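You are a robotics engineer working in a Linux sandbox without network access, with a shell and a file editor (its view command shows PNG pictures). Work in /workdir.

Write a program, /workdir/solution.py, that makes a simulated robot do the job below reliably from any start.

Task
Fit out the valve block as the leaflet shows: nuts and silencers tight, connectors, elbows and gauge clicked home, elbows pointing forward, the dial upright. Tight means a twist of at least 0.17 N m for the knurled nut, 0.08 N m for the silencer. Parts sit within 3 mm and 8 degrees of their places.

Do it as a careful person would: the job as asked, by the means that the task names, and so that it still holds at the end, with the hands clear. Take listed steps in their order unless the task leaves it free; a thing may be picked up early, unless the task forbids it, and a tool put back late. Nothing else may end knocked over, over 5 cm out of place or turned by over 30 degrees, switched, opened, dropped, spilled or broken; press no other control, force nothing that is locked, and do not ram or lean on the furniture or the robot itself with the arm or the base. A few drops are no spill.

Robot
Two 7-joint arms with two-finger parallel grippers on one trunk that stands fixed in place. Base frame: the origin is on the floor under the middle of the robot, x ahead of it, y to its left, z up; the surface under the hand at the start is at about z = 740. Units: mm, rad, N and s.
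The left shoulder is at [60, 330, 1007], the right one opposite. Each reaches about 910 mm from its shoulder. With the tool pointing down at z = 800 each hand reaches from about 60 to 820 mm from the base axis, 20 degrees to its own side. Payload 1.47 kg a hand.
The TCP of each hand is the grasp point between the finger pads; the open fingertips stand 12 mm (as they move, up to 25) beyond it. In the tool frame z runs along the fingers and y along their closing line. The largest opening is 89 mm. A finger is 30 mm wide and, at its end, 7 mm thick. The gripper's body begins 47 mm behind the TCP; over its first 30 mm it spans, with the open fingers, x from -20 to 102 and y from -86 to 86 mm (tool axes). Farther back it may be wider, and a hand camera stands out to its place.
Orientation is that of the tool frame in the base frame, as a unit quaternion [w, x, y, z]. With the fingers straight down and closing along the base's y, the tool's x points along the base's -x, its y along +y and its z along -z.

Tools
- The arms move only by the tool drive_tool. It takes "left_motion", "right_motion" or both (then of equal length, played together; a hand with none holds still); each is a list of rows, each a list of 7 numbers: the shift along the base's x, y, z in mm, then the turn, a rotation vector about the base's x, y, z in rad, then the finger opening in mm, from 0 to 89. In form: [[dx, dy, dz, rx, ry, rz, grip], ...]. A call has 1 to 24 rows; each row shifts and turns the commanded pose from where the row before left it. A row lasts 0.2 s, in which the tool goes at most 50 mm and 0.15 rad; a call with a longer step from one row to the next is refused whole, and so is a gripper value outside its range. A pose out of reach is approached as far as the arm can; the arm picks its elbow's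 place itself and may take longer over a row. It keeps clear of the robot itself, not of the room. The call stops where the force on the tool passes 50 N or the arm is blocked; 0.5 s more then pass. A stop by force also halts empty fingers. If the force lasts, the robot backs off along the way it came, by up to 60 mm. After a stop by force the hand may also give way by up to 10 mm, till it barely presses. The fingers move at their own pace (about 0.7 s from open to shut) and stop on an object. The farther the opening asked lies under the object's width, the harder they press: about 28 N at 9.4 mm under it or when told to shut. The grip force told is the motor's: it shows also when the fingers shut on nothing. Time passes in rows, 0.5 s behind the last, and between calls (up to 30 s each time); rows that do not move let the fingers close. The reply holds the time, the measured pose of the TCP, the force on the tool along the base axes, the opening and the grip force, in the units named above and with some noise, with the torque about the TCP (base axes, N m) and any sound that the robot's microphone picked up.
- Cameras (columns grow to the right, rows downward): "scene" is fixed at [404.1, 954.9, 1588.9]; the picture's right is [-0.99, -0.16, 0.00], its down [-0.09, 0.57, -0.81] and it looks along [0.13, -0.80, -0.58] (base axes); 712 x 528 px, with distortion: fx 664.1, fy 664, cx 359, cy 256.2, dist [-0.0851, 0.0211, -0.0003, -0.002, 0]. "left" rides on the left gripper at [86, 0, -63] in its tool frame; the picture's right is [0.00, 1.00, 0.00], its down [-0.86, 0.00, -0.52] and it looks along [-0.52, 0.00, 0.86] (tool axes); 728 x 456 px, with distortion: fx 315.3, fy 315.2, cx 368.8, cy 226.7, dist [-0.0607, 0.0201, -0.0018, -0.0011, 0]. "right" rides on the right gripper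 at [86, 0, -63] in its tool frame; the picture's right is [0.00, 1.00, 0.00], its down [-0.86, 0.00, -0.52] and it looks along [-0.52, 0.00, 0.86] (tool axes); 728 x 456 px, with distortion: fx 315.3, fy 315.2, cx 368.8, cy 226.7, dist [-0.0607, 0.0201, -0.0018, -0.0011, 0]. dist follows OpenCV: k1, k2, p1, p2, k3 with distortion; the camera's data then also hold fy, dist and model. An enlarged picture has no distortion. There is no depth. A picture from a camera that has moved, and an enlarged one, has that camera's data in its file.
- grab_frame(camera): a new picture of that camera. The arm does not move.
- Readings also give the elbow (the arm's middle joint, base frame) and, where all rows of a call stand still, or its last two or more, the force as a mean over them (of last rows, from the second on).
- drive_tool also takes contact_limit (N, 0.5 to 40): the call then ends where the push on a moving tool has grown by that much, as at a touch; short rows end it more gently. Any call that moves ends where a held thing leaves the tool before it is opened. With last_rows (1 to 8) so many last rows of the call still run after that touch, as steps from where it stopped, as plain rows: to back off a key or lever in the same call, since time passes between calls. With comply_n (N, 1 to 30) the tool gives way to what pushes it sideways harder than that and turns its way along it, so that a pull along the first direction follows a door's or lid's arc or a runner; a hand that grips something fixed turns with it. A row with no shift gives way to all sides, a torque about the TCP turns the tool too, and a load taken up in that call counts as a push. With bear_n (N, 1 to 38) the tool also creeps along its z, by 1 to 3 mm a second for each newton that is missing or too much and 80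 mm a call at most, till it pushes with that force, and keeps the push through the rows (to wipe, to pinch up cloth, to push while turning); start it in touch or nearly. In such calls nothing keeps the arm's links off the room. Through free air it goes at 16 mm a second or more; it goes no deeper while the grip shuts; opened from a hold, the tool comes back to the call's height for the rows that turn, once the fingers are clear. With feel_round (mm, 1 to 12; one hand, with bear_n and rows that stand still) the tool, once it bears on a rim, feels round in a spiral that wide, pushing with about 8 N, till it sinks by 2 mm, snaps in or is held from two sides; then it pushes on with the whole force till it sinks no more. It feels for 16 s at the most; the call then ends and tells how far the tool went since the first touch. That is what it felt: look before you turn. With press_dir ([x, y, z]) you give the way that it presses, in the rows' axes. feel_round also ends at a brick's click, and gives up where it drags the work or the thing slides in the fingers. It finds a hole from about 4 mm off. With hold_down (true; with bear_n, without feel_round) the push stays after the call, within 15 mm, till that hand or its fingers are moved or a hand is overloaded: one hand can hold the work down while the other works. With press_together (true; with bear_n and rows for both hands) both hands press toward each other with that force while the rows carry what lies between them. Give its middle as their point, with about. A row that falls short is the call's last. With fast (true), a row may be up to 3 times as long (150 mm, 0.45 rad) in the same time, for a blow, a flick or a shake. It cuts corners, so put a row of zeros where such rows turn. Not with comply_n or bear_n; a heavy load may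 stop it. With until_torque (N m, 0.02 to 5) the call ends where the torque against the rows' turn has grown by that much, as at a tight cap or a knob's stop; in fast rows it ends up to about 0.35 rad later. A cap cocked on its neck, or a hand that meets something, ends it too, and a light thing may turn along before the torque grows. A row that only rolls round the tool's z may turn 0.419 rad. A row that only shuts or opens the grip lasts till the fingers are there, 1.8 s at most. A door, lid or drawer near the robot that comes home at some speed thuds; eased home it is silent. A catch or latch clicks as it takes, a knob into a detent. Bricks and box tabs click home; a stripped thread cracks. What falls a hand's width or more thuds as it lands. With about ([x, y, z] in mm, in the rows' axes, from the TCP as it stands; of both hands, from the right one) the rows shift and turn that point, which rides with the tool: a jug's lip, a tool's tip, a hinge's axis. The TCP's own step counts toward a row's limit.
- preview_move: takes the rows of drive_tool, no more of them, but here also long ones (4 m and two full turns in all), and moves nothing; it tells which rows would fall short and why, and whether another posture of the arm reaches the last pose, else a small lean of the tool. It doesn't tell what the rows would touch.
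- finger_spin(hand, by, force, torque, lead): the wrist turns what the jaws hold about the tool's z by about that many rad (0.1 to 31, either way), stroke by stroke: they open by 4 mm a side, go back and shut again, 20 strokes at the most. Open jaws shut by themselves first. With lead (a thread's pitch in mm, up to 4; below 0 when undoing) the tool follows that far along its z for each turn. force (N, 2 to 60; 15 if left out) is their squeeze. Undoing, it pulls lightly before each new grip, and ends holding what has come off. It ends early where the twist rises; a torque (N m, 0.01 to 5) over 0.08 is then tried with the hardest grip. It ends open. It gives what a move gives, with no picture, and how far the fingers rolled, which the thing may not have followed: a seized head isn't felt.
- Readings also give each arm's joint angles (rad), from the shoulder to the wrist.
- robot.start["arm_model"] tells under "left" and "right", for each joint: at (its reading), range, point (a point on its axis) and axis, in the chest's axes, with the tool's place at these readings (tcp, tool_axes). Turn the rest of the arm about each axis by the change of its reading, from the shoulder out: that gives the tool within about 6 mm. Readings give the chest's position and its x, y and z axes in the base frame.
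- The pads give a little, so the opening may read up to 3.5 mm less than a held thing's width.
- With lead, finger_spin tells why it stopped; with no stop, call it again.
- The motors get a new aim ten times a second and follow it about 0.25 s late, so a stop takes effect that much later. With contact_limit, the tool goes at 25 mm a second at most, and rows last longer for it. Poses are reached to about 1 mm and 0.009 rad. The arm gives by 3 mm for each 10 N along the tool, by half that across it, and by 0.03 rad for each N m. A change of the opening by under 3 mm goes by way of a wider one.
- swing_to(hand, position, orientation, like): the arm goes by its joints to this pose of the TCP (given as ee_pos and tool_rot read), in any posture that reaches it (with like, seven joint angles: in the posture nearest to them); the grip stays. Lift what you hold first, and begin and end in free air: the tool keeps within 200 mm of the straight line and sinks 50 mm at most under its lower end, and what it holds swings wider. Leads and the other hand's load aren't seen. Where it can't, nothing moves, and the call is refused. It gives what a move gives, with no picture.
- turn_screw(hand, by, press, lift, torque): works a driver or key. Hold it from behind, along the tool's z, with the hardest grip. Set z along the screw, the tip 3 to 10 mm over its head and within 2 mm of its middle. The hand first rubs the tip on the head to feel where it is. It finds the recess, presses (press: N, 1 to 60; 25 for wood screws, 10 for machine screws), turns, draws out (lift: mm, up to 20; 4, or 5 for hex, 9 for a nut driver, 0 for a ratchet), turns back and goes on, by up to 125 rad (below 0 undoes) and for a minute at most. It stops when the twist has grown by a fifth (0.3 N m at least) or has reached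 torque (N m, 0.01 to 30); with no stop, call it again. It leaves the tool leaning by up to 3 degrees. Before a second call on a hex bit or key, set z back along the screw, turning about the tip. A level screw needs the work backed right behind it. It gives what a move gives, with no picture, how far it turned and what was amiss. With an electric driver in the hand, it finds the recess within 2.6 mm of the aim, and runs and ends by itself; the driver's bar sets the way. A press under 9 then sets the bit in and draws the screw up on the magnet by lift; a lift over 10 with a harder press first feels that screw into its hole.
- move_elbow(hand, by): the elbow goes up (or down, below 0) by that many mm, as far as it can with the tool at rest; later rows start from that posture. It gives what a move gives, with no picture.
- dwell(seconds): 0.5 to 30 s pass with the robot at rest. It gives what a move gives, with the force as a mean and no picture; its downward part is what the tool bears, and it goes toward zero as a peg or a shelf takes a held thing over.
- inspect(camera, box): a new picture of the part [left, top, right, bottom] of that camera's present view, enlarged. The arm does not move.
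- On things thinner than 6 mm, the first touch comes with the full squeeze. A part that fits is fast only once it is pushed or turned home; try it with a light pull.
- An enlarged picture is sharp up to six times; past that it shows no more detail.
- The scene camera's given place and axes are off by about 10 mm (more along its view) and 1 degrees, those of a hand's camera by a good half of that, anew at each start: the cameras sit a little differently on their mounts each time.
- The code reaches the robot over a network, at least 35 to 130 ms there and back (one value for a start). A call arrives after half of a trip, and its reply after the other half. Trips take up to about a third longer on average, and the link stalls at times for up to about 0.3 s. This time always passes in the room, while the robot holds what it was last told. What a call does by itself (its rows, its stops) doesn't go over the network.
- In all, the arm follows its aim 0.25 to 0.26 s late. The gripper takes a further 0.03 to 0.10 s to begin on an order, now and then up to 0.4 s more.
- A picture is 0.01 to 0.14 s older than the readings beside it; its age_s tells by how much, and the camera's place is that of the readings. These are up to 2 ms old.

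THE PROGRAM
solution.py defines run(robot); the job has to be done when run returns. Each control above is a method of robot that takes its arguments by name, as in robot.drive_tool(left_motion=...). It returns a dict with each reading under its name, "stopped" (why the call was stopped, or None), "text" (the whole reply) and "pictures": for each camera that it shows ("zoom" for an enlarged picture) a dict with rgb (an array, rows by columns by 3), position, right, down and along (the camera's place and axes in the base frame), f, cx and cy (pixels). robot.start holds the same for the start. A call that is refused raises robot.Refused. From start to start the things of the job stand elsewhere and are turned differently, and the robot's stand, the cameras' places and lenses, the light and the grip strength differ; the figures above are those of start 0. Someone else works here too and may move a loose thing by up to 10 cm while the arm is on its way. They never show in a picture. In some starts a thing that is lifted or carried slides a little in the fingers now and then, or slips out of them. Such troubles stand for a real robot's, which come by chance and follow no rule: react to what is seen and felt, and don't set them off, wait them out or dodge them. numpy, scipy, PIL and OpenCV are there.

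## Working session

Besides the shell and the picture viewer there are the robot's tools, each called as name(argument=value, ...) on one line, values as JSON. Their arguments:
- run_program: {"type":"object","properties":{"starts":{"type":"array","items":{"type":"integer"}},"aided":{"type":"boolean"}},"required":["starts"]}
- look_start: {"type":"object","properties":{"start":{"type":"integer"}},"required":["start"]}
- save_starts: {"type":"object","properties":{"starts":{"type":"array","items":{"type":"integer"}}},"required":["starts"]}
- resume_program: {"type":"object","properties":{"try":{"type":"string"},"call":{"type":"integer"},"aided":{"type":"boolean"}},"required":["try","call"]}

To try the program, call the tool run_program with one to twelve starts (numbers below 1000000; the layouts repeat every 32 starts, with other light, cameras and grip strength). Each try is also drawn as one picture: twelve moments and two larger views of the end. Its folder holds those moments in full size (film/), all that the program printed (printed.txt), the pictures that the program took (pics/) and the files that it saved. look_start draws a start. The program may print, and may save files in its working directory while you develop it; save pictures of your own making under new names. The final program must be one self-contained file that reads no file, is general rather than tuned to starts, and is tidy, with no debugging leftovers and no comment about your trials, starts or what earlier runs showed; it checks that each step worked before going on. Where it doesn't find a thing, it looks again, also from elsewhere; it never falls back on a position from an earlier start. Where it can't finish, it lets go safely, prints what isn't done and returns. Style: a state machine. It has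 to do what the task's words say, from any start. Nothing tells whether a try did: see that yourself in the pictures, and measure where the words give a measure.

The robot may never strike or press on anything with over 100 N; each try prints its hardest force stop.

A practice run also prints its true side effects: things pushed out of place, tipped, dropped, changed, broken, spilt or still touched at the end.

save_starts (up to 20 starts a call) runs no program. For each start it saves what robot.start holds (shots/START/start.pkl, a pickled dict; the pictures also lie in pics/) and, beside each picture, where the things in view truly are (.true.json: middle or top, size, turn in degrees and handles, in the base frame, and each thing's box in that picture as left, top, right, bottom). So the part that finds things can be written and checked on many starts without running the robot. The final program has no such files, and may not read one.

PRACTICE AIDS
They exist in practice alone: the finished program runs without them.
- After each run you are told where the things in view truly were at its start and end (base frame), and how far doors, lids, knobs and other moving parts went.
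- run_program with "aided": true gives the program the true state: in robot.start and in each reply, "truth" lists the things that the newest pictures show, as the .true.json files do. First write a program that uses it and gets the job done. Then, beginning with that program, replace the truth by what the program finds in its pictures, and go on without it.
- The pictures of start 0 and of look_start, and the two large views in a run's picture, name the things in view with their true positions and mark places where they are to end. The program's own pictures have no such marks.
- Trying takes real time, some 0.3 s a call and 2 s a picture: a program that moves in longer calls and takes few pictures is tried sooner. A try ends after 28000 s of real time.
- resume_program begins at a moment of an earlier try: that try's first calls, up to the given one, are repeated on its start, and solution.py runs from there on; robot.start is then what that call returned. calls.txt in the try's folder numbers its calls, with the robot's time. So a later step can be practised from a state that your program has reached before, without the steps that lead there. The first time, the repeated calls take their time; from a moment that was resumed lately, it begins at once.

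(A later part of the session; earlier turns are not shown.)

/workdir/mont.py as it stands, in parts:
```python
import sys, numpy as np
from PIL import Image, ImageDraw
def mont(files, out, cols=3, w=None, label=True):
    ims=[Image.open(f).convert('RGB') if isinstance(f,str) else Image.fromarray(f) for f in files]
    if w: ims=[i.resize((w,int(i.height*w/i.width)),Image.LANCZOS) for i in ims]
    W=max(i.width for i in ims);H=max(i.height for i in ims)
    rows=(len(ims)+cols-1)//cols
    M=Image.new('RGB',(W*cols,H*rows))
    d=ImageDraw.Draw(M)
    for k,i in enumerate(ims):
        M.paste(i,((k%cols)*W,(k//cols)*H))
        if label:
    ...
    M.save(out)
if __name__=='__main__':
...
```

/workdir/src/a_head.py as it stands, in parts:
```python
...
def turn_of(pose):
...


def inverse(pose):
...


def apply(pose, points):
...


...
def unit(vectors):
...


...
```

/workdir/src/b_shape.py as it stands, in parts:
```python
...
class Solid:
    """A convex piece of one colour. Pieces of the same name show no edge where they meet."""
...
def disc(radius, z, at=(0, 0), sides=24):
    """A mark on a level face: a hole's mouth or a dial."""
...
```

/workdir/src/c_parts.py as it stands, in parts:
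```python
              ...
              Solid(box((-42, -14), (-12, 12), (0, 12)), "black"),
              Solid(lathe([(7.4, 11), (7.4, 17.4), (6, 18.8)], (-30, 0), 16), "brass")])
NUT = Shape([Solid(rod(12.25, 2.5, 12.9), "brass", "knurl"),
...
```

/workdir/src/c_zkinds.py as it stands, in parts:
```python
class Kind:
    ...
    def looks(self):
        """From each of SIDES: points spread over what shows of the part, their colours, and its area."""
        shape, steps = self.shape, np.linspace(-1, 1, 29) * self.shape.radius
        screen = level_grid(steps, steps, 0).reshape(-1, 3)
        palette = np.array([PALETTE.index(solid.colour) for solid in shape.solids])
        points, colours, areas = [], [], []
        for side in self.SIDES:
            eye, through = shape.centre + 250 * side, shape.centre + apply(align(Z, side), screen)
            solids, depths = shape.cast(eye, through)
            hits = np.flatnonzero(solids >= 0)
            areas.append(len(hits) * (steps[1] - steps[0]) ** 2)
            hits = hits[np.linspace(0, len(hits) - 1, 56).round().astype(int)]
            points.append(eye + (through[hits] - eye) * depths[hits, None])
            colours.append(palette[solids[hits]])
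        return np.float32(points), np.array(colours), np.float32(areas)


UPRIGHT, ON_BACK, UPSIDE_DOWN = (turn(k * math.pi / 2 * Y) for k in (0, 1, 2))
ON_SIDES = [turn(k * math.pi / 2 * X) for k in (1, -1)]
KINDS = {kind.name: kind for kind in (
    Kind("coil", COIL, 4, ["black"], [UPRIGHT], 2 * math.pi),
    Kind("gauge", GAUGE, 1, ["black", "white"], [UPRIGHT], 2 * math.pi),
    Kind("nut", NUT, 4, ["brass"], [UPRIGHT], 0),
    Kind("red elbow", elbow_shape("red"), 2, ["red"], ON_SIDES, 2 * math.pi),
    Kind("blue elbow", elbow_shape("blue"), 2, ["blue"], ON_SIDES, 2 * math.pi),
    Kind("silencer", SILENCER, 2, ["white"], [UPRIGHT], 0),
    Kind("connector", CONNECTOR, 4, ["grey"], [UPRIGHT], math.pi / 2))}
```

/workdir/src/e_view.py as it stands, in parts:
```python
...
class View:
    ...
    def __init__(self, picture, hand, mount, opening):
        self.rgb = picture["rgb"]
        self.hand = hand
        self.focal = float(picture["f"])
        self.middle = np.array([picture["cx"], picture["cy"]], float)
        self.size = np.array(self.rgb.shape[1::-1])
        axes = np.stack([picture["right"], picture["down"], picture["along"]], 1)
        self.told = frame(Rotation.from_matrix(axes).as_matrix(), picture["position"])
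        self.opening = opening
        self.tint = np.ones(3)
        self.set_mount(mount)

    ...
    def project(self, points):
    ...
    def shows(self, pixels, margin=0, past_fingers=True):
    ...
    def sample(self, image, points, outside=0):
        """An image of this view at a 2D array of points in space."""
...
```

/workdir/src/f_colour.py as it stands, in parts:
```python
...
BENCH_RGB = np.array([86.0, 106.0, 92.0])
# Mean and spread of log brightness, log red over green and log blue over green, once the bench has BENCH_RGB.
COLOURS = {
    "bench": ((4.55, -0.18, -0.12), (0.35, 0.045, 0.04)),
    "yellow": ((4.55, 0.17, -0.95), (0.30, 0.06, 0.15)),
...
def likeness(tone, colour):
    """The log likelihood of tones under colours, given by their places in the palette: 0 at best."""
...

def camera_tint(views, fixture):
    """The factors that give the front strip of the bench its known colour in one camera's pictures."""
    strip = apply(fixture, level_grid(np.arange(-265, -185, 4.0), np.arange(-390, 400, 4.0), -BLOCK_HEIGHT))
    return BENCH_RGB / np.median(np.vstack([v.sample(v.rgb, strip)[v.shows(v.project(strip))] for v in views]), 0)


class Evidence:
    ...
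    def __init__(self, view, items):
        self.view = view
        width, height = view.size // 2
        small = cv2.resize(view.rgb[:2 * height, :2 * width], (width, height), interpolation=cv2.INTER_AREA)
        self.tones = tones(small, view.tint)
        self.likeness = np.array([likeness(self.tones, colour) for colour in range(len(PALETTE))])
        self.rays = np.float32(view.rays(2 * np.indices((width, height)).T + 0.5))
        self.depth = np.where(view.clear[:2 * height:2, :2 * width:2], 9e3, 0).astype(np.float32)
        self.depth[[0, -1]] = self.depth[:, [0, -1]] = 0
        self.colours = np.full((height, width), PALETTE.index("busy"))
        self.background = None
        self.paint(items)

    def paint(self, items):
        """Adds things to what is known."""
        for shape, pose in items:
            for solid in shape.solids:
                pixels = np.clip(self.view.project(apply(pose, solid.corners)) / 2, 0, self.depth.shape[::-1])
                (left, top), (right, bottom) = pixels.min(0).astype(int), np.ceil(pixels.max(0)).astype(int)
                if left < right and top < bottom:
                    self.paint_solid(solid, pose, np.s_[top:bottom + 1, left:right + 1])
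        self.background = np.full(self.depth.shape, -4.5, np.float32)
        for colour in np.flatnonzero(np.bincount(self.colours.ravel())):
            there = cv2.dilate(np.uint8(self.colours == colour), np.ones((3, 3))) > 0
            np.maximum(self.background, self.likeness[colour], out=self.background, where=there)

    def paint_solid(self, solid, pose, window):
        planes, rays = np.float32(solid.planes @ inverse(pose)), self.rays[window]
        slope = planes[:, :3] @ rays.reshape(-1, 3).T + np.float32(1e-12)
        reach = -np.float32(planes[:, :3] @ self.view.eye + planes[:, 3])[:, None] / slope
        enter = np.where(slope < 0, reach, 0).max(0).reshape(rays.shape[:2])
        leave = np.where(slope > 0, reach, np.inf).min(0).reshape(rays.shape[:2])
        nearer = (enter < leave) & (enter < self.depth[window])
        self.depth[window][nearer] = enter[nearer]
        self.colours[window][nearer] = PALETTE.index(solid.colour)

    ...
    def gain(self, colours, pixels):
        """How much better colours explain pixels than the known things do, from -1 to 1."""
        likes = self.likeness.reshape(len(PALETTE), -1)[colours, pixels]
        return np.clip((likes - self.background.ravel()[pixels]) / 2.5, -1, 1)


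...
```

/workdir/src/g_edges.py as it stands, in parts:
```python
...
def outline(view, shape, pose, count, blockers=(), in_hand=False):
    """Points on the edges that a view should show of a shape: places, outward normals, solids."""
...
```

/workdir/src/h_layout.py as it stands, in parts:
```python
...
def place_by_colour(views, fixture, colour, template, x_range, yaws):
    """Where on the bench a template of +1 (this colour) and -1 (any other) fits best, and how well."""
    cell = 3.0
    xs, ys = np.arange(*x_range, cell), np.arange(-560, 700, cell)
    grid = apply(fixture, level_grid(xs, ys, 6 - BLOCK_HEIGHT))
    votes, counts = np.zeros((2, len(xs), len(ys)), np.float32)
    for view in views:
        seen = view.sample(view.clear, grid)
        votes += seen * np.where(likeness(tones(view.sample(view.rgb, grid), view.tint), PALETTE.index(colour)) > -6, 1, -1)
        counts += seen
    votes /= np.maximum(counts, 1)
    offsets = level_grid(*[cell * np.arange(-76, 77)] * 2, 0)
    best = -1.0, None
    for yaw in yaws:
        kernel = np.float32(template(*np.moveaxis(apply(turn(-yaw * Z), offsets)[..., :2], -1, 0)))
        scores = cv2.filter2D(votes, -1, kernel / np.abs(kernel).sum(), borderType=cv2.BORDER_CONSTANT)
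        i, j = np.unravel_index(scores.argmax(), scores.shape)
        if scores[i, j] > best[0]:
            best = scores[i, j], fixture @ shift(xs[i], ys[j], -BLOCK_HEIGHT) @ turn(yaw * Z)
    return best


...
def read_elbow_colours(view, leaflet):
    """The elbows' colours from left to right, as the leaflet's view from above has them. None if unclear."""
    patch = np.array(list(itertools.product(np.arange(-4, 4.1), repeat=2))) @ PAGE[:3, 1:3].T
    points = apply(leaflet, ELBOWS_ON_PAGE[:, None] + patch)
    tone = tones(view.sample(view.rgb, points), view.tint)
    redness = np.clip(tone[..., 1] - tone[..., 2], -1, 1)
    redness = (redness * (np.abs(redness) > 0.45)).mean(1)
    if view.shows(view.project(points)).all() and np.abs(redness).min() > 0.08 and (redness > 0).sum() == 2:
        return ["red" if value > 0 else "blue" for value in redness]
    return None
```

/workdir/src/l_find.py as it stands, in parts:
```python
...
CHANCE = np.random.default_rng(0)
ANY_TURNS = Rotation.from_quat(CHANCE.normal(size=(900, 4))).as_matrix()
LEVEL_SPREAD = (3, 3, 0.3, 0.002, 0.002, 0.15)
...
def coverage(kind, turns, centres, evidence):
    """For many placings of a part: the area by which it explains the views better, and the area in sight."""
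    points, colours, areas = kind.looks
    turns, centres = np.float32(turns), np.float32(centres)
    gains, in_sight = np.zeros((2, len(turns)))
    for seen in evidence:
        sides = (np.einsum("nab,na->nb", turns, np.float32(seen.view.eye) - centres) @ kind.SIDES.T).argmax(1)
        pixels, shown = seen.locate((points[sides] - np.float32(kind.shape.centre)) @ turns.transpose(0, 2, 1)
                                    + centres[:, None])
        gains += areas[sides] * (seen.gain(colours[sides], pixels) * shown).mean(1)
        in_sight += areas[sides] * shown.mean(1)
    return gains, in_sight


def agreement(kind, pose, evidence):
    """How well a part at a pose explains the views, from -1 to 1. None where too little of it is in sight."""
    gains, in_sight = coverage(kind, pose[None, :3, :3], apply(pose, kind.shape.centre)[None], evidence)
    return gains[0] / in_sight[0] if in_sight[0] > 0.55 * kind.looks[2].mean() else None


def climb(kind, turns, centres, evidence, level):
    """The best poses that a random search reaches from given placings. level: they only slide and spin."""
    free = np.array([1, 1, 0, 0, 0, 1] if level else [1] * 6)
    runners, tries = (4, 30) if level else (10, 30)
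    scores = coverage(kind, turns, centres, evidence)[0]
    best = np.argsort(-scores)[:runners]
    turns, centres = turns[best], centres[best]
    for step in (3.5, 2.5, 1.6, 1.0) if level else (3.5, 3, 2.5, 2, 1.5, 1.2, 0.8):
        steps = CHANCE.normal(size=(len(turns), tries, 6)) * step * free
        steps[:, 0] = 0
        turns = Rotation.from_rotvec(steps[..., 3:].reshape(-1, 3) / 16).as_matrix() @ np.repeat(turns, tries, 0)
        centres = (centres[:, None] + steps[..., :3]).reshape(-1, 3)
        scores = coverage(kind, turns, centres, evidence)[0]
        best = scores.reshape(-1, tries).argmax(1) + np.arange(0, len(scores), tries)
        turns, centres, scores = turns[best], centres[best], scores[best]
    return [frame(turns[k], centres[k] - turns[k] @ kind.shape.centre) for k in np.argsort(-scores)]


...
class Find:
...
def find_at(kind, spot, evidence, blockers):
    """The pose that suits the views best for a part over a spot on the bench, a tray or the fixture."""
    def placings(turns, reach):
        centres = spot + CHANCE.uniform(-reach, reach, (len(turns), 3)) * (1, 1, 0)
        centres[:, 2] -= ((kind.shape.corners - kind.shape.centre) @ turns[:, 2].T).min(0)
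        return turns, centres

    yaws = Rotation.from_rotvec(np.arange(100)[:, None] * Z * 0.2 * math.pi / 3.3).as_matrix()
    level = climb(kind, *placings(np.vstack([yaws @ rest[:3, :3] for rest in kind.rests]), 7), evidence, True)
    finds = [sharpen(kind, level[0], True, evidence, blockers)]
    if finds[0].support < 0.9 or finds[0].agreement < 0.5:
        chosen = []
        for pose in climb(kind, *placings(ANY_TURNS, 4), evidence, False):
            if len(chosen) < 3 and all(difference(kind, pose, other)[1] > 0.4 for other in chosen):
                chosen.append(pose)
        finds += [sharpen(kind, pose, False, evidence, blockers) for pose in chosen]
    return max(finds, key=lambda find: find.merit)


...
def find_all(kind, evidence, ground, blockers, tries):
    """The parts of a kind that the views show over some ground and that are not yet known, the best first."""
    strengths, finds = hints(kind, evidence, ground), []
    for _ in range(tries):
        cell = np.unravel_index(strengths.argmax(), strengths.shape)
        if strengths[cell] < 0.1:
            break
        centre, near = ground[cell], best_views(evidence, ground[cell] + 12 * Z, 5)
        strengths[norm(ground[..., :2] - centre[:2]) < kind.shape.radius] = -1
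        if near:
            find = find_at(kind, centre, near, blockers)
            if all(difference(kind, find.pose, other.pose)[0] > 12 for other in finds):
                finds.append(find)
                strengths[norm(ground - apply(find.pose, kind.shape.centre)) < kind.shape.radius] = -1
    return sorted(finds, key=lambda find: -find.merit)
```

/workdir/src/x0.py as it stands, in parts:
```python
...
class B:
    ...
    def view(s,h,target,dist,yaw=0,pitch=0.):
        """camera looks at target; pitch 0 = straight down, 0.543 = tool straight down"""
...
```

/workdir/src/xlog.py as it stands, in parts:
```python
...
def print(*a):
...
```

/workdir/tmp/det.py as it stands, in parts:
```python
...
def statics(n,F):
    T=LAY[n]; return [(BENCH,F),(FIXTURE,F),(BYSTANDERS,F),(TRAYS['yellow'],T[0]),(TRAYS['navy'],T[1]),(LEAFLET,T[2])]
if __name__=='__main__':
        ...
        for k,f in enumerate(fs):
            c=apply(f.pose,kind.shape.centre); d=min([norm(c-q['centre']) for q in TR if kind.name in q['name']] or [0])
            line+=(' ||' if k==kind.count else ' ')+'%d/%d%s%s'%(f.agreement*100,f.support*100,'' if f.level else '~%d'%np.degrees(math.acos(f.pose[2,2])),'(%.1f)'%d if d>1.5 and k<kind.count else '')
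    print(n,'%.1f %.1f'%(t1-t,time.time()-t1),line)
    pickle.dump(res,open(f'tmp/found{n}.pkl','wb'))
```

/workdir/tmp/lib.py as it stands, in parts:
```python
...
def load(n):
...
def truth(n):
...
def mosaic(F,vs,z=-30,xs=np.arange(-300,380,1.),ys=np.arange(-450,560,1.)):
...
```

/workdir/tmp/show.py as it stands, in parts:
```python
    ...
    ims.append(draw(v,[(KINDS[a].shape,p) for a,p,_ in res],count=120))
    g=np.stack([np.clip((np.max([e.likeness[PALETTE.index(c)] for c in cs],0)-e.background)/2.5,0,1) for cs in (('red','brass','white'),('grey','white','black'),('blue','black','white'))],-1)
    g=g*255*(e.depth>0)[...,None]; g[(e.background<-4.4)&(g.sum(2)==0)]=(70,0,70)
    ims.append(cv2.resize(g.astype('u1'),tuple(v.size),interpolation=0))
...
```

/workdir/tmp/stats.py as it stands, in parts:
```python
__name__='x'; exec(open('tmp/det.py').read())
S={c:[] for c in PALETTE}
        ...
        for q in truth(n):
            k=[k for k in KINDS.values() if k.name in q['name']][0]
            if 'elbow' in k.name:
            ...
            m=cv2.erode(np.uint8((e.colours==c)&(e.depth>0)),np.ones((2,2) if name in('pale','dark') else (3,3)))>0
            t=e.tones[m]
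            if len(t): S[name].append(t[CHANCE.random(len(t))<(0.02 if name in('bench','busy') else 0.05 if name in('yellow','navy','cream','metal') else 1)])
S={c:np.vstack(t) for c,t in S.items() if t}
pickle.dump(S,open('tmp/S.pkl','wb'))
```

View /workdir/tmp/m.png

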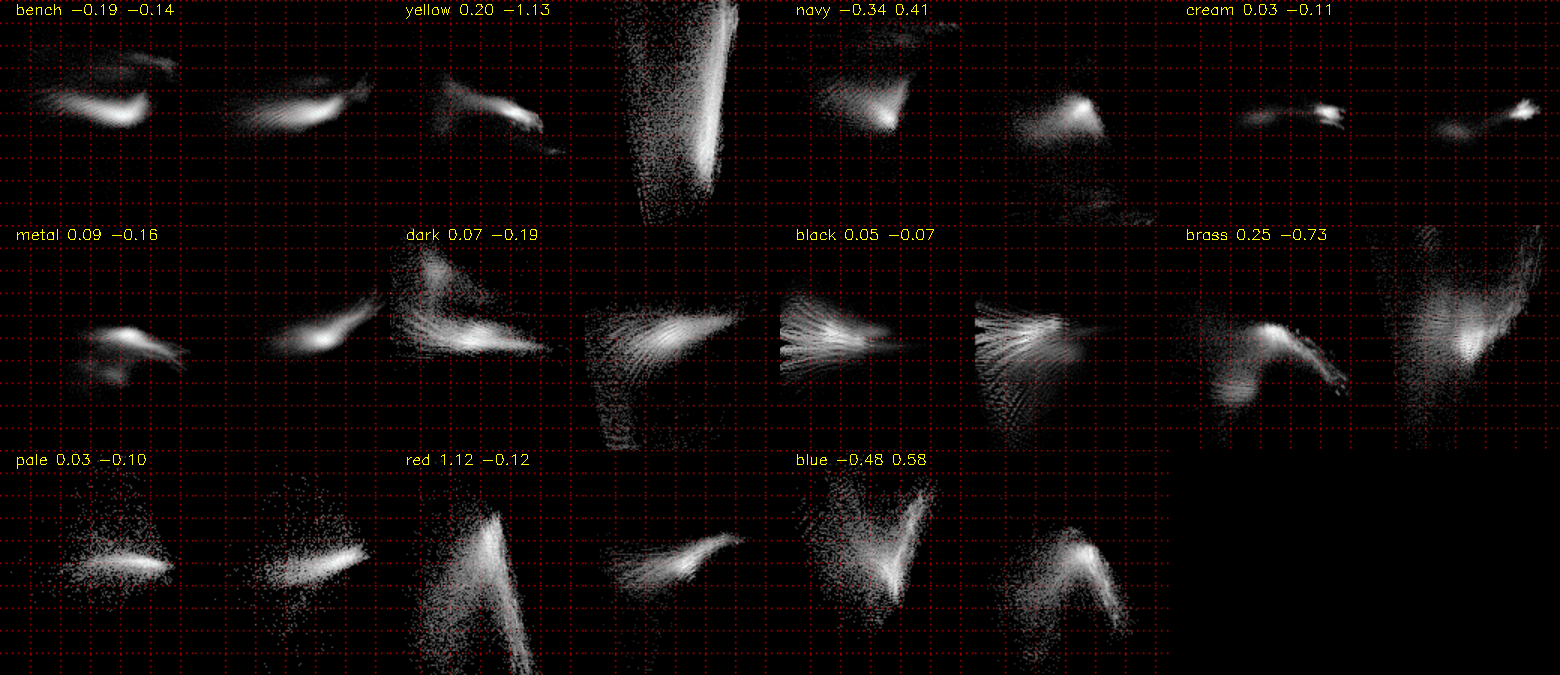

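```bash
cd /workdir; python3 - <<'E'
s=open('src/f_colour.py').read()
a=s.index("# Mean and spread"); b=s.index("def camera_tint")
s=s[:a]+'''# A pixel's tone is its log brightness, log red over green and log blue over green, once the bench has
# BENCH_RGB. Each colour has a few shades (lit, in shadow, in glare): share, mean tone, spread of the tone.
COLOURS = {
}
PALETTE = list(COLOURS) + ["busy"]      # busy: things of any colour
TONE_AXES = np.arange(2.3, 5.6, 0.1), np.arange(-0.8, 1.4, 0.02), np.arange(-1.6, 0.8, 0.02)
STRAY = -1.5                            # the log likelihood of a tone that nothing explains


def likeness_table():
    """The log likelihood of each tone under each colour."""
    table = []
    for shades in COLOURS.values():
        density = 1e-4
        for share, *numbers in shades:
            bells = [np.exp(-0.5 * ((axis - mean) / spread) ** 2) / (2.507 * spread)
                     for axis, mean, spread in zip(TONE_AXES, numbers[:3], numbers[3:])]
            density = density + share * np.einsum("i,j,k", *bells)
        table.append(np.float32(np.log(density)).ravel())
    return np.array(table + [np.max(table, 0)])


LIKENESS = likeness_table()


def tones(rgb, tint):
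    red, green, blue = np.moveaxis(np.log(rgb * np.float32(tint) + 10), -1, 0)
    return (red + green + blue) / 3, red - green, blue - green


def tone_codes(rgb, tint):
    """The pixels' columns in LIKENESS."""
    codes = 0
    for values, axis in zip(tones(rgb, tint), TONE_AXES):
        steps = (values - float(axis[0])) / float(axis[1] - axis[0]) + 0.5
        codes = codes * len(axis) + np.clip(steps, 0, len(axis) - 1).astype(np.int32)
    return codes


'''+s[b:]
s=s.replace('''        self.tones = tones(small, view.tint)
        self.likeness = np.array([likeness(self.tones, colour) for colour in range(len(PALETTE))])
''','''        self.codes = tone_codes(small, view.tint)
''')
s=s.replace('''PALETTE.index("busy"))
        self.background''','''PALETTE.index("busy"), np.uint8)
        self.background''')
a=s.index("        self.background = np.full("); b=s.index("    def paint_solid")
s=s[:a]+'''        nearby = [spread(self.colours, np.ones((3, 3))) for spread in (cv2.dilate, cv2.erode)]
        self.background = np.maximum(np.max([LIKENESS[colours, self.codes] for colours in (self.colours, *nearby)], 0), STRAY)

'''+s[b:]
a=s.index("        likes = self.likeness")
s=s[:a]+'''        return np.clip((LIKENESS[colours, self.codes.ravel()[pixels]] - self.background.ravel()[pixels]) / 3, -1, 1)


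def colour_drop(view, profile, colours):
    """Favours the places along lines across an outline where the shape's colour ends."""
    if view.tint is None:
        return 1.0
    likes = LIKENESS[np.array([PALETTE.index(colour) for colour in colours])[:, None], tone_codes(profile, view.tint)]
    inside = np.clip((likes + 3) / 6, 0, 1)
    return 0.3 + np.maximum(np.roll(inside, 4, 1) - np.roll(inside, -4, 1), 0)


'''
old={"bench": ((4.55, -0.18, -0.12), (0.35, 0.045, 0.04)),"yellow": ((4.55, 0.17, -0.95), (0.30, 0.06, 0.15)),"navy": ((4.55, -0.38, 0.30), (0.30, 0.08, 0.07)),"cream": ((5.00, 0.03, -0.10), (0.30, 0.04, 0.04)),"metal": ((4.75, 0.02, -0.10), (0.45, 0.09, 0.06)),"dark": ((3.70, 0.05, -0.10), (0.70, 0.15, 0.20)),"black": ((3.50, 0.03, -0.02), (0.32, 0.07, 0.08)),"brass": ((4.25, 0.26, -0.62), (0.35, 0.08, 0.18)),"grey": ((4.40, 0.01, -0.02), (0.35, 0.04, 0.045)),"white": ((4.95, 0.04, -0.08), (0.30, 0.03, 0.04)),"pale": ((4.85, 0.03, -0.06), (0.35, 0.07, 0.08)),"red": ((4.35, 0.85, -0.08), (0.35, 0.17, 0.10)),"blue": ((4.55, -0.45, 0.42), (0.35, 0.10, 0.09))}
s=s.replace("COLOURS = {\n","COLOURS = {\n"+''.join(f'    "{k}": [{(1,)+m+d}],\n' for k,(m,d) in old.items()))
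open('src/f_colour.py','w').write(s)
s=open('src/e_view.py').read().replace("self.tint = np.ones(3)","self.tint = None"); open('src/e_view.py','w').write(s)
s=open('src/h_layout.py').read()
s=s.replace("np.where(likeness(tones(view.sample(view.rgb, grid), view.tint), PALETTE.index(colour)) > -6, 1, -1)","np.sign(LIKENESS[PALETTE.index(colour), tone_codes(view.sample(view.rgb, grid), view.tint)] - STRAY)")
s=s.replace("""    tone = tones(view.sample(view.rgb, points), view.tint)
    redness = np.clip(tone[..., 1] - tone[..., 2], -1, 1)""","""    _, red, blue = tones(view.sample(view.rgb, points), view.tint)
    redness = np.clip(red - blue, -1, 1)""")
open('src/h_layout.py','w').write(s)
s=open('tmp/stats.py').read().replace("k.name in q['name']][0]","q['name'].endswith(k.name)][0]").replace("t=e.tones[m]","t=np.stack(tones(cv2.resize(v.rgb[:452],(364,226),interpolation=cv2.INTER_AREA),v.tint),-1)[m]")
open('tmp/stats.py','w').write(s)
s=open('tmp/det.py').read().replace("if kind.name in q['name']","if q['name'].endswith(kind.name)"); open('tmp/det.py','w').write(s)
s=open('tmp/show.py').read().replace("e.likeness[PALETTE.index(c)]","LIKENESS[PALETTE.index(c),e.codes]").replace("/2.5","/3").replace("e.background<-4.4","e.background<=STRAY"); open('tmp/show.py','w').write(s)
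E
cat > tmp/em.py <<'E'
import numpy as np,pickle,re
S=pickle.load(open('tmp/S.pkl','rb')); s=open('src/f_colour.py').read(); rng=np.random.default_rng(0)
for c,t in S.items():
    if c=='busy': continue
    t=t[rng.permutation(len(t))[:15000]].astype(float)
    if c=='bench': t=t[t[:,1]<-0.06]
    K={'cream':2,'dark':2,'pale':2,'white':3}.get(c,3); best=None
    for trial in range(4):
        mu=t[rng.integers(len(t),size=K)] if trial else np.array([np.median(x,0) for x in np.array_split(t[t[:,0].argsort()],K)]); sd=np.tile(t.std(0),(K,1)); w=np.ones(K)/K
        for it in range(40):
            p=w*np.exp(-.5*(((t[:,None]-mu)/sd)**2).sum(2))/sd.prod(1)/15.75; tot=p.sum(1)+0.06; r=p/tot[:,None]
            n=r.sum(0); w=n/n.sum(); mu=r.T@t/n[:,None]; sd=np.sqrt((r[...,None]*(t[:,None]-mu)**2).sum(0)/n[:,None]+np.array([.06,.01,.01])**2)
        ll=np.log(tot).mean()
        if best is None or ll>best[0]: best=ll,w,mu,sd
    ll,w,mu,sd=best; sd=np.hypot(sd*1.1,[.1,.012,.012])
    rows=['(%s)'%', '.join('%.2f'%x for x in (w[k],*mu[k],*sd[k])) for k in np.argsort(-w)]
    pad=',\n'+' '*(len(c)+9)
    s=re.sub(r'    "%s": \[.*?\],\n'%c,'    "%s": [%s],\n'%(c,pad.join(rows)),s,flags=re.S)
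open('src/f_colour.py','w').write(s)
E
python3 tmp/stats.py truth; python3 tmp/em.py; sed -n 6,45p src/f_colour.py; python3 tmp/det.py 3 6
```

```text
COLOURS = {
    "bench": [(0.73, 4.49, -0.20, -0.14, 0.22, 0.03, 0.03),
              (0.16, 3.98, -0.17, -0.15, 0.29, 0.03, 0.04),
              (0.11, 4.76, -0.17, -0.10, 0.17, 0.03, 0.02)],
    "yellow": [(0.69, 4.56, 0.20, -1.17, 0.17, 0.02, 0.15),
               (0.19, 4.77, 0.17, -0.82, 0.17, 0.02, 0.12),
               (0.12, 4.05, 0.25, -1.18, 0.34, 0.03, 0.17)],
    "navy": [(0.59, 4.27, -0.36, 0.43, 0.16, 0.03, 0.03),
             (0.27, 4.19, -0.31, 0.39, 0.26, 0.03, 0.03),
             (0.14, 4.03, -0.26, 0.34, 0.48, 0.04, 0.04)],
    "cream": [(0.94, 5.14, 0.03, -0.11, 0.15, 0.02, 0.02),
              (0.06, 4.07, 0.02, -0.20, 0.29, 0.03, 0.03)],
    "metal": [(0.78, 4.63, 0.09, -0.17, 0.20, 0.02, 0.03),
              (0.17, 4.99, 0.04, -0.10, 0.24, 0.03, 0.04),
              (0.05, 4.32, -0.05, -0.15, 0.29, 0.06, 0.04)],
    "dark": [(0.91, 3.89, 0.07, -0.18, 0.42, 0.04, 0.05),
             (0.09, 3.27, 0.35, -0.99, 0.21, 0.06, 0.16)],
    "black": [(0.72, 3.43, 0.06, -0.06, 0.31, 0.04, 0.05),
              (0.23, 2.75, 0.03, -0.07, 0.31, 0.06, 0.07),
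              (0.05, 3.11, 0.14, -0.30, 0.36, 0.05, 0.10)],
    "brass": [(0.63, 4.25, 0.27, -0.76, 0.19, 0.03, 0.05),
              (0.24, 4.43, 0.20, -0.66, 0.37, 0.04, 0.07),
              (0.13, 3.66, 0.04, -0.69, 0.23, 0.06, 0.11)],
    "grey": [(0.60, 4.48, -0.02, -0.00, 0.25, 0.03, 0.03),
             (0.36, 3.98, -0.01, -0.06, 0.28, 0.05, 0.04),
             (0.05, 4.23, -0.04, 0.04, 0.39, 0.02, 0.04)],
    "white": [(1, 4.95, 0.04, -0.08, 0.3, 0.03, 0.04)],
    "pale": [(0.67, 4.88, 0.02, -0.08, 0.25, 0.03, 0.03),
             (0.33, 4.35, 0.03, -0.13, 0.36, 0.06, 0.05)],
    "red": [(0.64, 4.16, 1.18, -0.13, 0.19, 0.08, 0.03),
            (0.20, 4.51, 0.88, -0.05, 0.21, 0.14, 0.03),
            (0.16, 3.59, 0.98, -0.16, 0.30, 0.17, 0.05)],
    "blue": [(0.51, 4.32, -0.53, 0.61, 0.20, 0.05, 0.03),
             (0.28, 4.26, -0.44, 0.55, 0.34, 0.05, 0.04),
             (0.22, 4.28, -0.32, 0.45, 0.59, 0.08, 0.06)],
}
PALETTE = list(COLOURS) + ["busy"]      # busy: things of any colour
TONE_AXES = np.arange(2.3, 5.6, 0.1), np.arange(-0.8, 1.4, 0.02), np.arange(-1.6, 0.8, 0.02)
STRAY = -1.5                            # the log likelihood of a tone that nothing explains

3 0.5 8.5 
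   coil       76/84 57/82 48/86 64/29(5.4) ||31/38~30
   gauge      90/11~81 ||69/30~34 68/20~38
   nut        61/96 60/89 43/90 34/93
   red elbow  69/88 57/82~2
   blue elbow 59/73~79(1.7) 64/54~88(9.7)
   silencer   100/26 100/24 ||100/17
   connector  86/87 88/85 84/87 76/86 ||30/45~112 18/34~150
6 1.0 6.4 
   coil       82/83 73/84 77/79 48/37~106(16.4)
   gauge      85/14~51 ||69/24~34 69/15~38
   nut        65/91 63/86 58/91 62/87
   red elbow  57/77 45/31~32(9.7)
   blue elbow 77/69~91(8.9) 47/78
   silencer   100/32~57 100/18 ||72/43~96
   connector  86/83 74/80 73/77 67/76 ||53/40~90 45/36~93
```

```bash
cd /workdir; cat > tmp/crops.py <<'E'
__name__='x'; exec(open('tmp/det.py').read())
ims=[]
for arg in sys.argv[1:]:
    n,names=arg.split(':'); n=int(n); F,vs,tags=load(n); res=pickle.load(open(f'tmp/found{n}.pkl','rb'))
    for a,p,lv in res:
        if not any(x in a for x in names.split(',')): continue
        sh=KINDS[a].shape; c=apply(p,sh.centre); print(n,a,apply(inverse(F),c).round())
        near=sorted([v for v in vs if v.shows(v.project(c),25)],key=lambda v:-unit(v.eye-c)[2])[:2]
        for v in near:
            u=v.project(c); K=3.2; A=np.array([[K,0,90-K*u[0]],[0,K,90-K*u[1]]])
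            im=cv2.warpAffine((255*(v.rgb/255.)**0.7).astype('u1'),A,(180,180),flags=cv2.INTER_CUBIC)
            for q in v.project(outline(v,sh,p,70)[0]): cv2.circle(im,tuple((A@[*q,1]).round().astype(int).tolist()),1,(0,255,0),-1)
            cv2.putText(im,str(n),(3,175),0,0.4,(255,255,0)); ims.append(im)
mont(ims,'tmp/m.png',8,None,False)
E
python3 tmp/crops.py 3:sil,gauge,blue,coil 6:sil,gauge,elbow,coil
```

```text
3 coil [ 65.  74. -13.]
3 coil [ 50. 267.  -9.]
3 coil [-39. 336.  -9.]
3 coil [-69.  73. -13.]
3 gauge [284. 523. -16.]
3 blue elbow [-146. -287.  -20.]
3 blue elbow [-118. -249.  -24.]
3 silencer [207. 502.  -9.]
3 silencer [239. 503.  -9.]
6 coil [-91.  18. -13.]
6 coil [  2. 398. -13.]
6 coil [-145.  365.  -13.]
6 coil [-62. 309.   2.]
6 gauge [291. 500. -14.]
6 red elbow [-218.  -11.  -23.]
6 red elbow [-228. -115.  -29.]
6 blue elbow [106. 103. -29.]
6 blue elbow [ 30. 289. -19.]
6 silencer [233. 494. -14.]
6 silencer [246. 497.  -9.]
```

View /workdir/tmp/m.png

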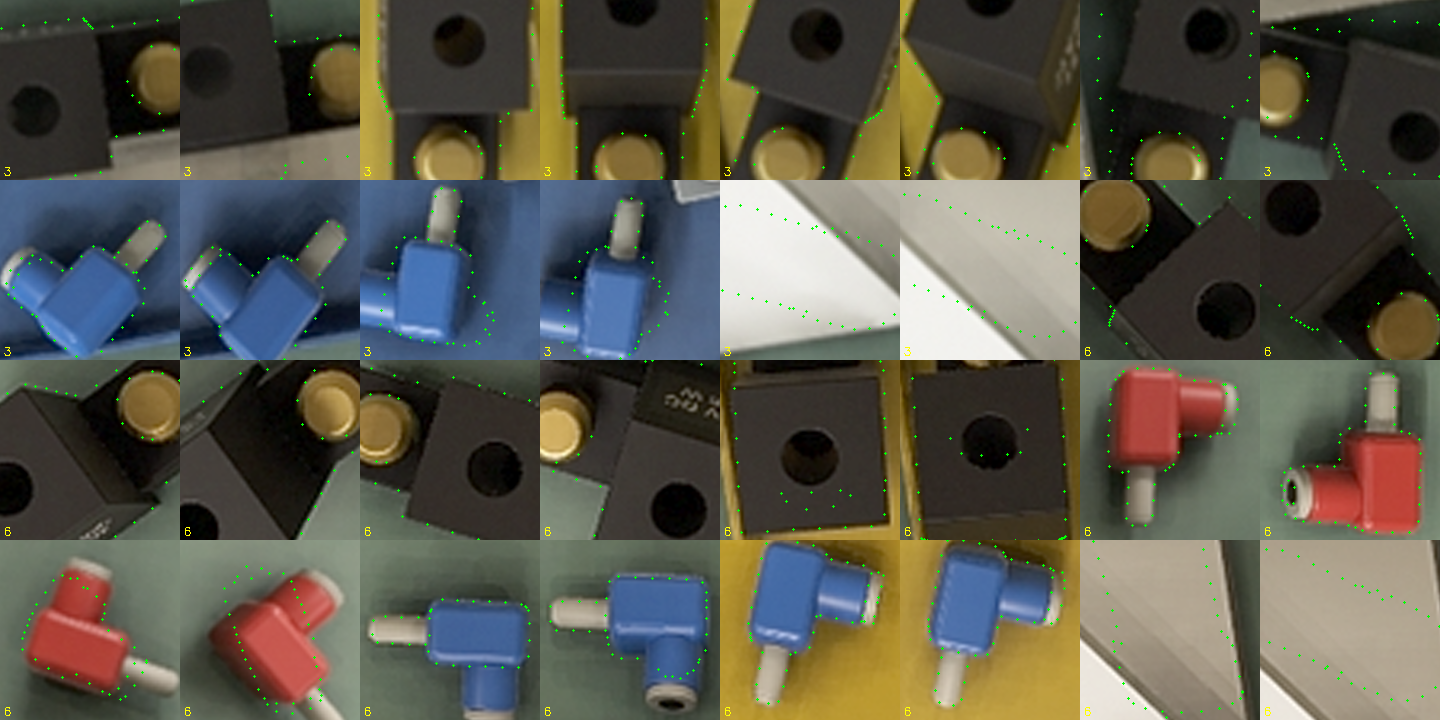

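```bash
cd /workdir; python3 - <<'E'
s=open('tmp/det.py').read().replace("(BYSTANDERS,F),","(BYSTANDERS,F),(ROOM,F),"); open('tmp/det.py','w').write(s)
s=open('src/c_parts.py').read()
s=s.replace('''(-30, 0), 16), "brass")])''','''(-30, 0), 16), "brass"),
              Solid(disc(5.3, 34, sides=16), "dark")])''')
open('src/c_parts.py','w').write(s)
s=open('src/c_zkinds.py').read()
s=s.replace('''        return np.float32(points), np.array(colours), np.float32(areas)
''','''        return np.float32(points), np.array(colours), np.float32(areas)

    @functools.cached_property
    def heart(self):
        """The middle of what shows the colours by which the part is noticed."""
        points, colours, _ = self.looks
        return points[np.isin(colours, [PALETTE.index(colour) for colour in self.colours])].mean(0)

    @functools.cached_property
    def tips(self):
        """The corners that the part can rest on."""
        return np.float32(self.shape.corners[np.unique((self.SIDES @ self.shape.corners.T).argmax(1))])
''')
open('src/c_zkinds.py','w').write(s)
s=open('src/l_find.py').read()
s=s.replace("size=(900, 4)","size=(2500, 4)")
s=s.replace("(points[sides] - np.float32(kind.shape.centre)) @ turns.transpose(0, 2, 1)\n                                    + centres[:, None])","(points[sides] - kind.heart) @ turns.transpose(0, 2, 1) + centres[:, None])")
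s=s.replace("apply(pose, kind.shape.centre)[None], evidence)","apply(pose, kind.heart)[None], evidence)")
s=s.replace("runners, tries = (4, 30) if level else (10, 30)","runners, tries = (8, 20) if level else (24, 20)")
s=s.replace('''        centres = (centres[:, None] + steps[..., :3]).reshape(-1, 3)
''','''        centres = (centres[:, None] + steps[..., :3]).reshape(-1, 3)
        centres[:, 2] = np.maximum(centres[:, 2], BENCH_Z - 0.5 + depth_below(kind, turns))
''')
s=s.replace("centres[k] - turns[k] @ kind.shape.centre","centres[k] - turns[k] @ kind.heart")
s=s.replace("def climb(",'''def depth_below(kind, turns):
    """How far a part reaches down from its heart."""
    return -((kind.tips - kind.heart) @ turns[:, 2].T).min(0)


def climb(''')
s=s.replace("centres[:, 2] -= ((kind.shape.corners - kind.shape.centre) @ turns[:, 2].T).min(0)","centres[:, 2] += depth_below(kind, turns)")
s=s.replace("np.arange(100)[:, None] * Z * 0.2 * math.pi / 3.3","np.arange(600)[:, None] * Z * 2.4")
s=s.replace("for rest in kind.rests]), 7), evidence, True)","for rest in kind.rests]), 0.3 * kind.shape.radius),\n                  evidence[:3], True)")
s=s.replace("*placings(ANY_TURNS, 4), evidence, False)","*placings(ANY_TURNS, 0.2 * kind.shape.radius), evidence[:3], False)")
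s=s.replace("find.pose, kind.shape.centre)) < kind.shape.radius]","find.pose, kind.heart)) < kind.shape.radius]")
open('src/l_find.py','w').write(s)
E
(python3 tmp/det.py 0 2 3 4 5 > tmp/o1 & python3 tmp/det.py 6 7 8 9 10 11 > tmp/o2; wait); python3 tmp/stats.py found; python3 tmp/em.py; (python3 tmp/det.py 0 2 3 4 5 > tmp/o1 & python3 tmp/det.py 6 7 8 9 10 11 > tmp/o2; wait); cat tmp/o1 tmp/o2
```

```text
0 0.5 9.7 
   coil       73/86 71/85 78/78 71/63
   gauge      79/77 ||4/29~24 -5/26~66
   nut        62/91(1.9) 62/87 59/85(2.2) 31/93(1.7) ||22/37~73
   red elbow  59/77 64/71
   blue elbow 52/81 39/63~98
   silencer   85/80 90/70 ||26/39~13 12/33~60
   connector  81/82 73/88(1.6) 77/83(1.6) 75/78(1.6)
2 0.8 7.2 
   coil       80/85 67/96 72/73 63/75 ||2/30
   gauge      77/82 ||13/38~86 0/30~58
   nut        59/93(1.8) 57/90 58/75 25/89
   red elbow  73/87 52/89~102(1.7)
   blue elbow 58/80 40/91
   silencer   82/94 49/52~34 ||15/46
   connector  88/87 81/90(1.6) 77/88 83/82(1.8)
3 0.4 7.0 
   coil       83/87 71/79 61/87 49/86 ||4/36
   gauge      82/82 ||15/34~91 -10/27~60
   nut        51/96 52/89 39/90 25/93
   red elbow  69/87 48/45~77(4.5)
   blue elbow 61/83 57/87~83
   silencer   94/92 50/84 ||17/35~149
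   connector  92/86 91/85 85/88 76/86
4 0.3 7.3 
   coil       86/93 85/90 78/83 76/84
   gauge      71/85 ||-17/18 -22/31~56
   nut        58/89 55/87 55/87 53/83
   red elbow  75/85 71/74
   blue elbow 84/75 28/85
   silencer   93/78 79/83 ||28/43~143
   connector  87/72 84/73 80/71 83/66
5 0.5 8.7 
   coil       85/92 73/86 61/84 43/78
   gauge      77/87 ||2/29~41 -10/31~54
   nut        67/97(1.5) 60/95 60/88 32/91
   red elbow  67/69 18/75
   blue elbow 65/83 56/84~91
   silencer   92/81 80/83 ||1/36
   connector  90/89 85/85 86/82 81/80
6 0.6 8.4 
   coil       80/85 78/85 74/85 58/74(1.7)
   gauge      85/90~51 ||-10/29 -45/31~108
   nut        62/91 57/86 56/87 52/91
   red elbow  56/76 42/85
   blue elbow 70/74 46/79
   silencer   89/78 48/69
   connector  85/81 74/80 73/78 69/76
7 0.6 6.1 
   coil       75/88 76/85 73/86 67/79
   gauge      78/90 ||-7/25~61 -9/25~46
   nut        58/94 60/90 55/93 54/92
   red elbow  70/79 60/82~102
   blue elbow 70/78 30/55~168
   silencer   95/91 92/86~0 ||32/46
   connector  89/92 85/82 82/85 79/78
8 0.4 6.2 
   coil       67/92 79/76 77/77 62/91
   gauge      70/86 ||-1/29~78 -12/26~54
   nut        60/95 58/91 53/88 27/91
   red elbow  61/81 38/79
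   blue elbow 58/88 65/78
   silencer   88/90 38/63~89 ||37/45~24 12/49~26
   connector  85/87 80/88 85/82 79/79
9 0.3 7.7 
   coil       73/86 70/82 60/88 40/86
   gauge      74/75 ||-17/25~58 -16/16
   nut        65/87 57/89 58/81 37/87
   red elbow  70/85 35/82~179
   blue elbow 58/86 46/84~92
   silencer   89/84 89/81 ||40/61~50 13/29~103
   connector  87/77 78/83 86/74 72/79
10 0.3 7.2 
   coil       75/84 64/83 44/85 65/69~1(1.8)
   gauge      85/90 ||-10/28 -1/24~57
   nut        60/92 59/86 52/88 32/79
   red elbow  60/92 74/77
   blue elbow 63/86~75 50/62
   silencer   91/83 89/73~48
   connector  85/86 89/81 85/85 87/82
11 0.5 6.7 
   coil       74/90 71/84 63/87 80/67
   gauge      81/90 ||-1/27~59 -9/27~27
   nut        57/93(2.2) 50/82(2.2) 30/88(1.8) 24/90(2.1)
   red elbow  66/87(1.9) 57/81
   blue elbow 58/79 53/56~52(4.5)
   silencer   92/90 88/85
   connector  86/80(2.0) 84/79(2.2) 81/81(2.2) 74/75
```

```bash
cd /workdir; python3 tmp/crops.py 3:red 11:blue 7:blue 2:sil 8:sil 6:sil 10:sil,blue 5:red,sil 3:sil 0:blue >/dev/null; cat > tmp/a.py <<'E'
exec(open('tmp/lib.py').read())
for n in (0,2,3,4,5,6,7,8,9,10,11):
    res=pickle.load(open(f'tmp/found{n}.pkl','rb')); TR=truth(n); D=[];P=[]
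    for a,p,lv in res:
        if a in('nut','connector'):
            c=apply(p,KINDS[a].shape.centre); D.append(min([c-q['centre'] for q in TR if q['name'].endswith(a)],key=norm))
    F,M,_=pickle.load(open(f'data/{n}.pkl','rb'))
    print(n,np.mean(D,0),np.std(D,0),F[2,3].round(2),turn_of(F)*1000)
E
python3 tmp/a.py
```

```text
0 [-1.31  0.12  0.96] [0.25 0.3  0.11] 770.32 [-1.21 -1.13 -4.05]
2 [-0.04 -1.06  0.82] [0.23 0.3  0.3 ] 770.26 [-1.45 -2.29 -0.06]
3 [0.58 0.12 0.55] [0.32 0.23 0.18] 770.11 [-0.39 -2.16  0.19]
4 [-0.73  0.09  0.26] [0.32 0.42 0.17] 769.57 [-0.24 -1.33 -2.65]
5 [0.58 0.29 0.67] [0.4  0.3  0.23] 770.42 [ 1.12 -0.94  2.87]
6 [-0.01  0.06  0.49] [0.37 0.34 0.2 ] 770.2 [ 0.32 -3.51 -1.86]
7 [-0.49 -0.32  0.4 ] [0.21 0.33 0.16] 770.01 [-0.01 -1.73 -3.32]
8 [0.75 0.53 0.31] [0.33 0.21 0.22] 769.7 [ 1.24 -2.2   1.17]
9 [0.88 0.08 0.71] [0.29 0.23 0.26] 770.37 [-0.02 -2.51  1.89]
10 [ 0.29 -0.25  0.16] [0.39 0.44 0.16] 769.35 [-0.78 -0.67  2.21]
11 [0.6  0.11 1.85] [0.37 0.34 0.28] 771.19 [-0.83 -2.14  2.42]
```

View /workdir/tmp/m.png

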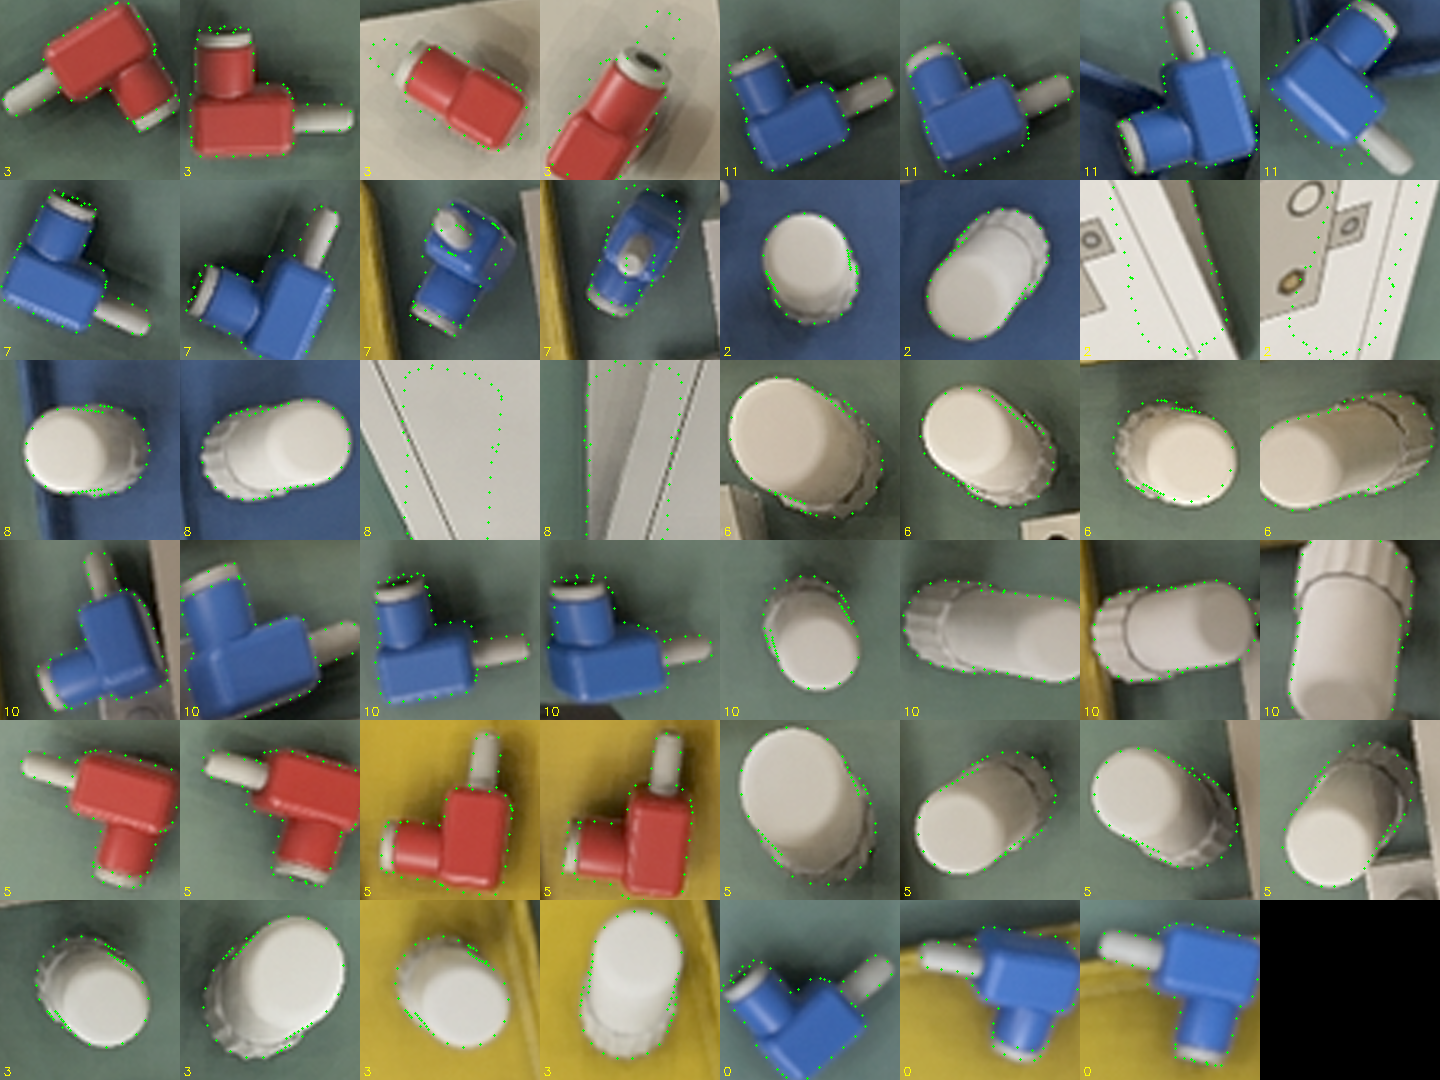

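```bash
cd /workdir; cat > tmp/a.py <<'E'
exec(open('tmp/lib.py').read())
ims=[]
for n in (2,8):
    F,vs,tags=load(n)
    m=mosaic(F,[v for v,t in zip(vs,tags) if t=='survey'],-15,np.arange(-290,330,1.1),np.arange(-420,540,1.1))
    m=np.ascontiguousarray((255*(m/255.)**0.7).astype('u1'))
    for a,p,_ in pickle.load(open(f'tmp/found{n}.pkl','rb')):
        c=apply(inverse(F),apply(p,KINDS[a].heart)); cv2.circle(m,(int((540-c[1])/1.1),int((330-c[0])/1.1)),22,(255,0,255),1)
    ims.append(m)
mont(ims,'tmp/m.png',2,None)
E
python3 tmp/a.py
```

```text
(no output)
```

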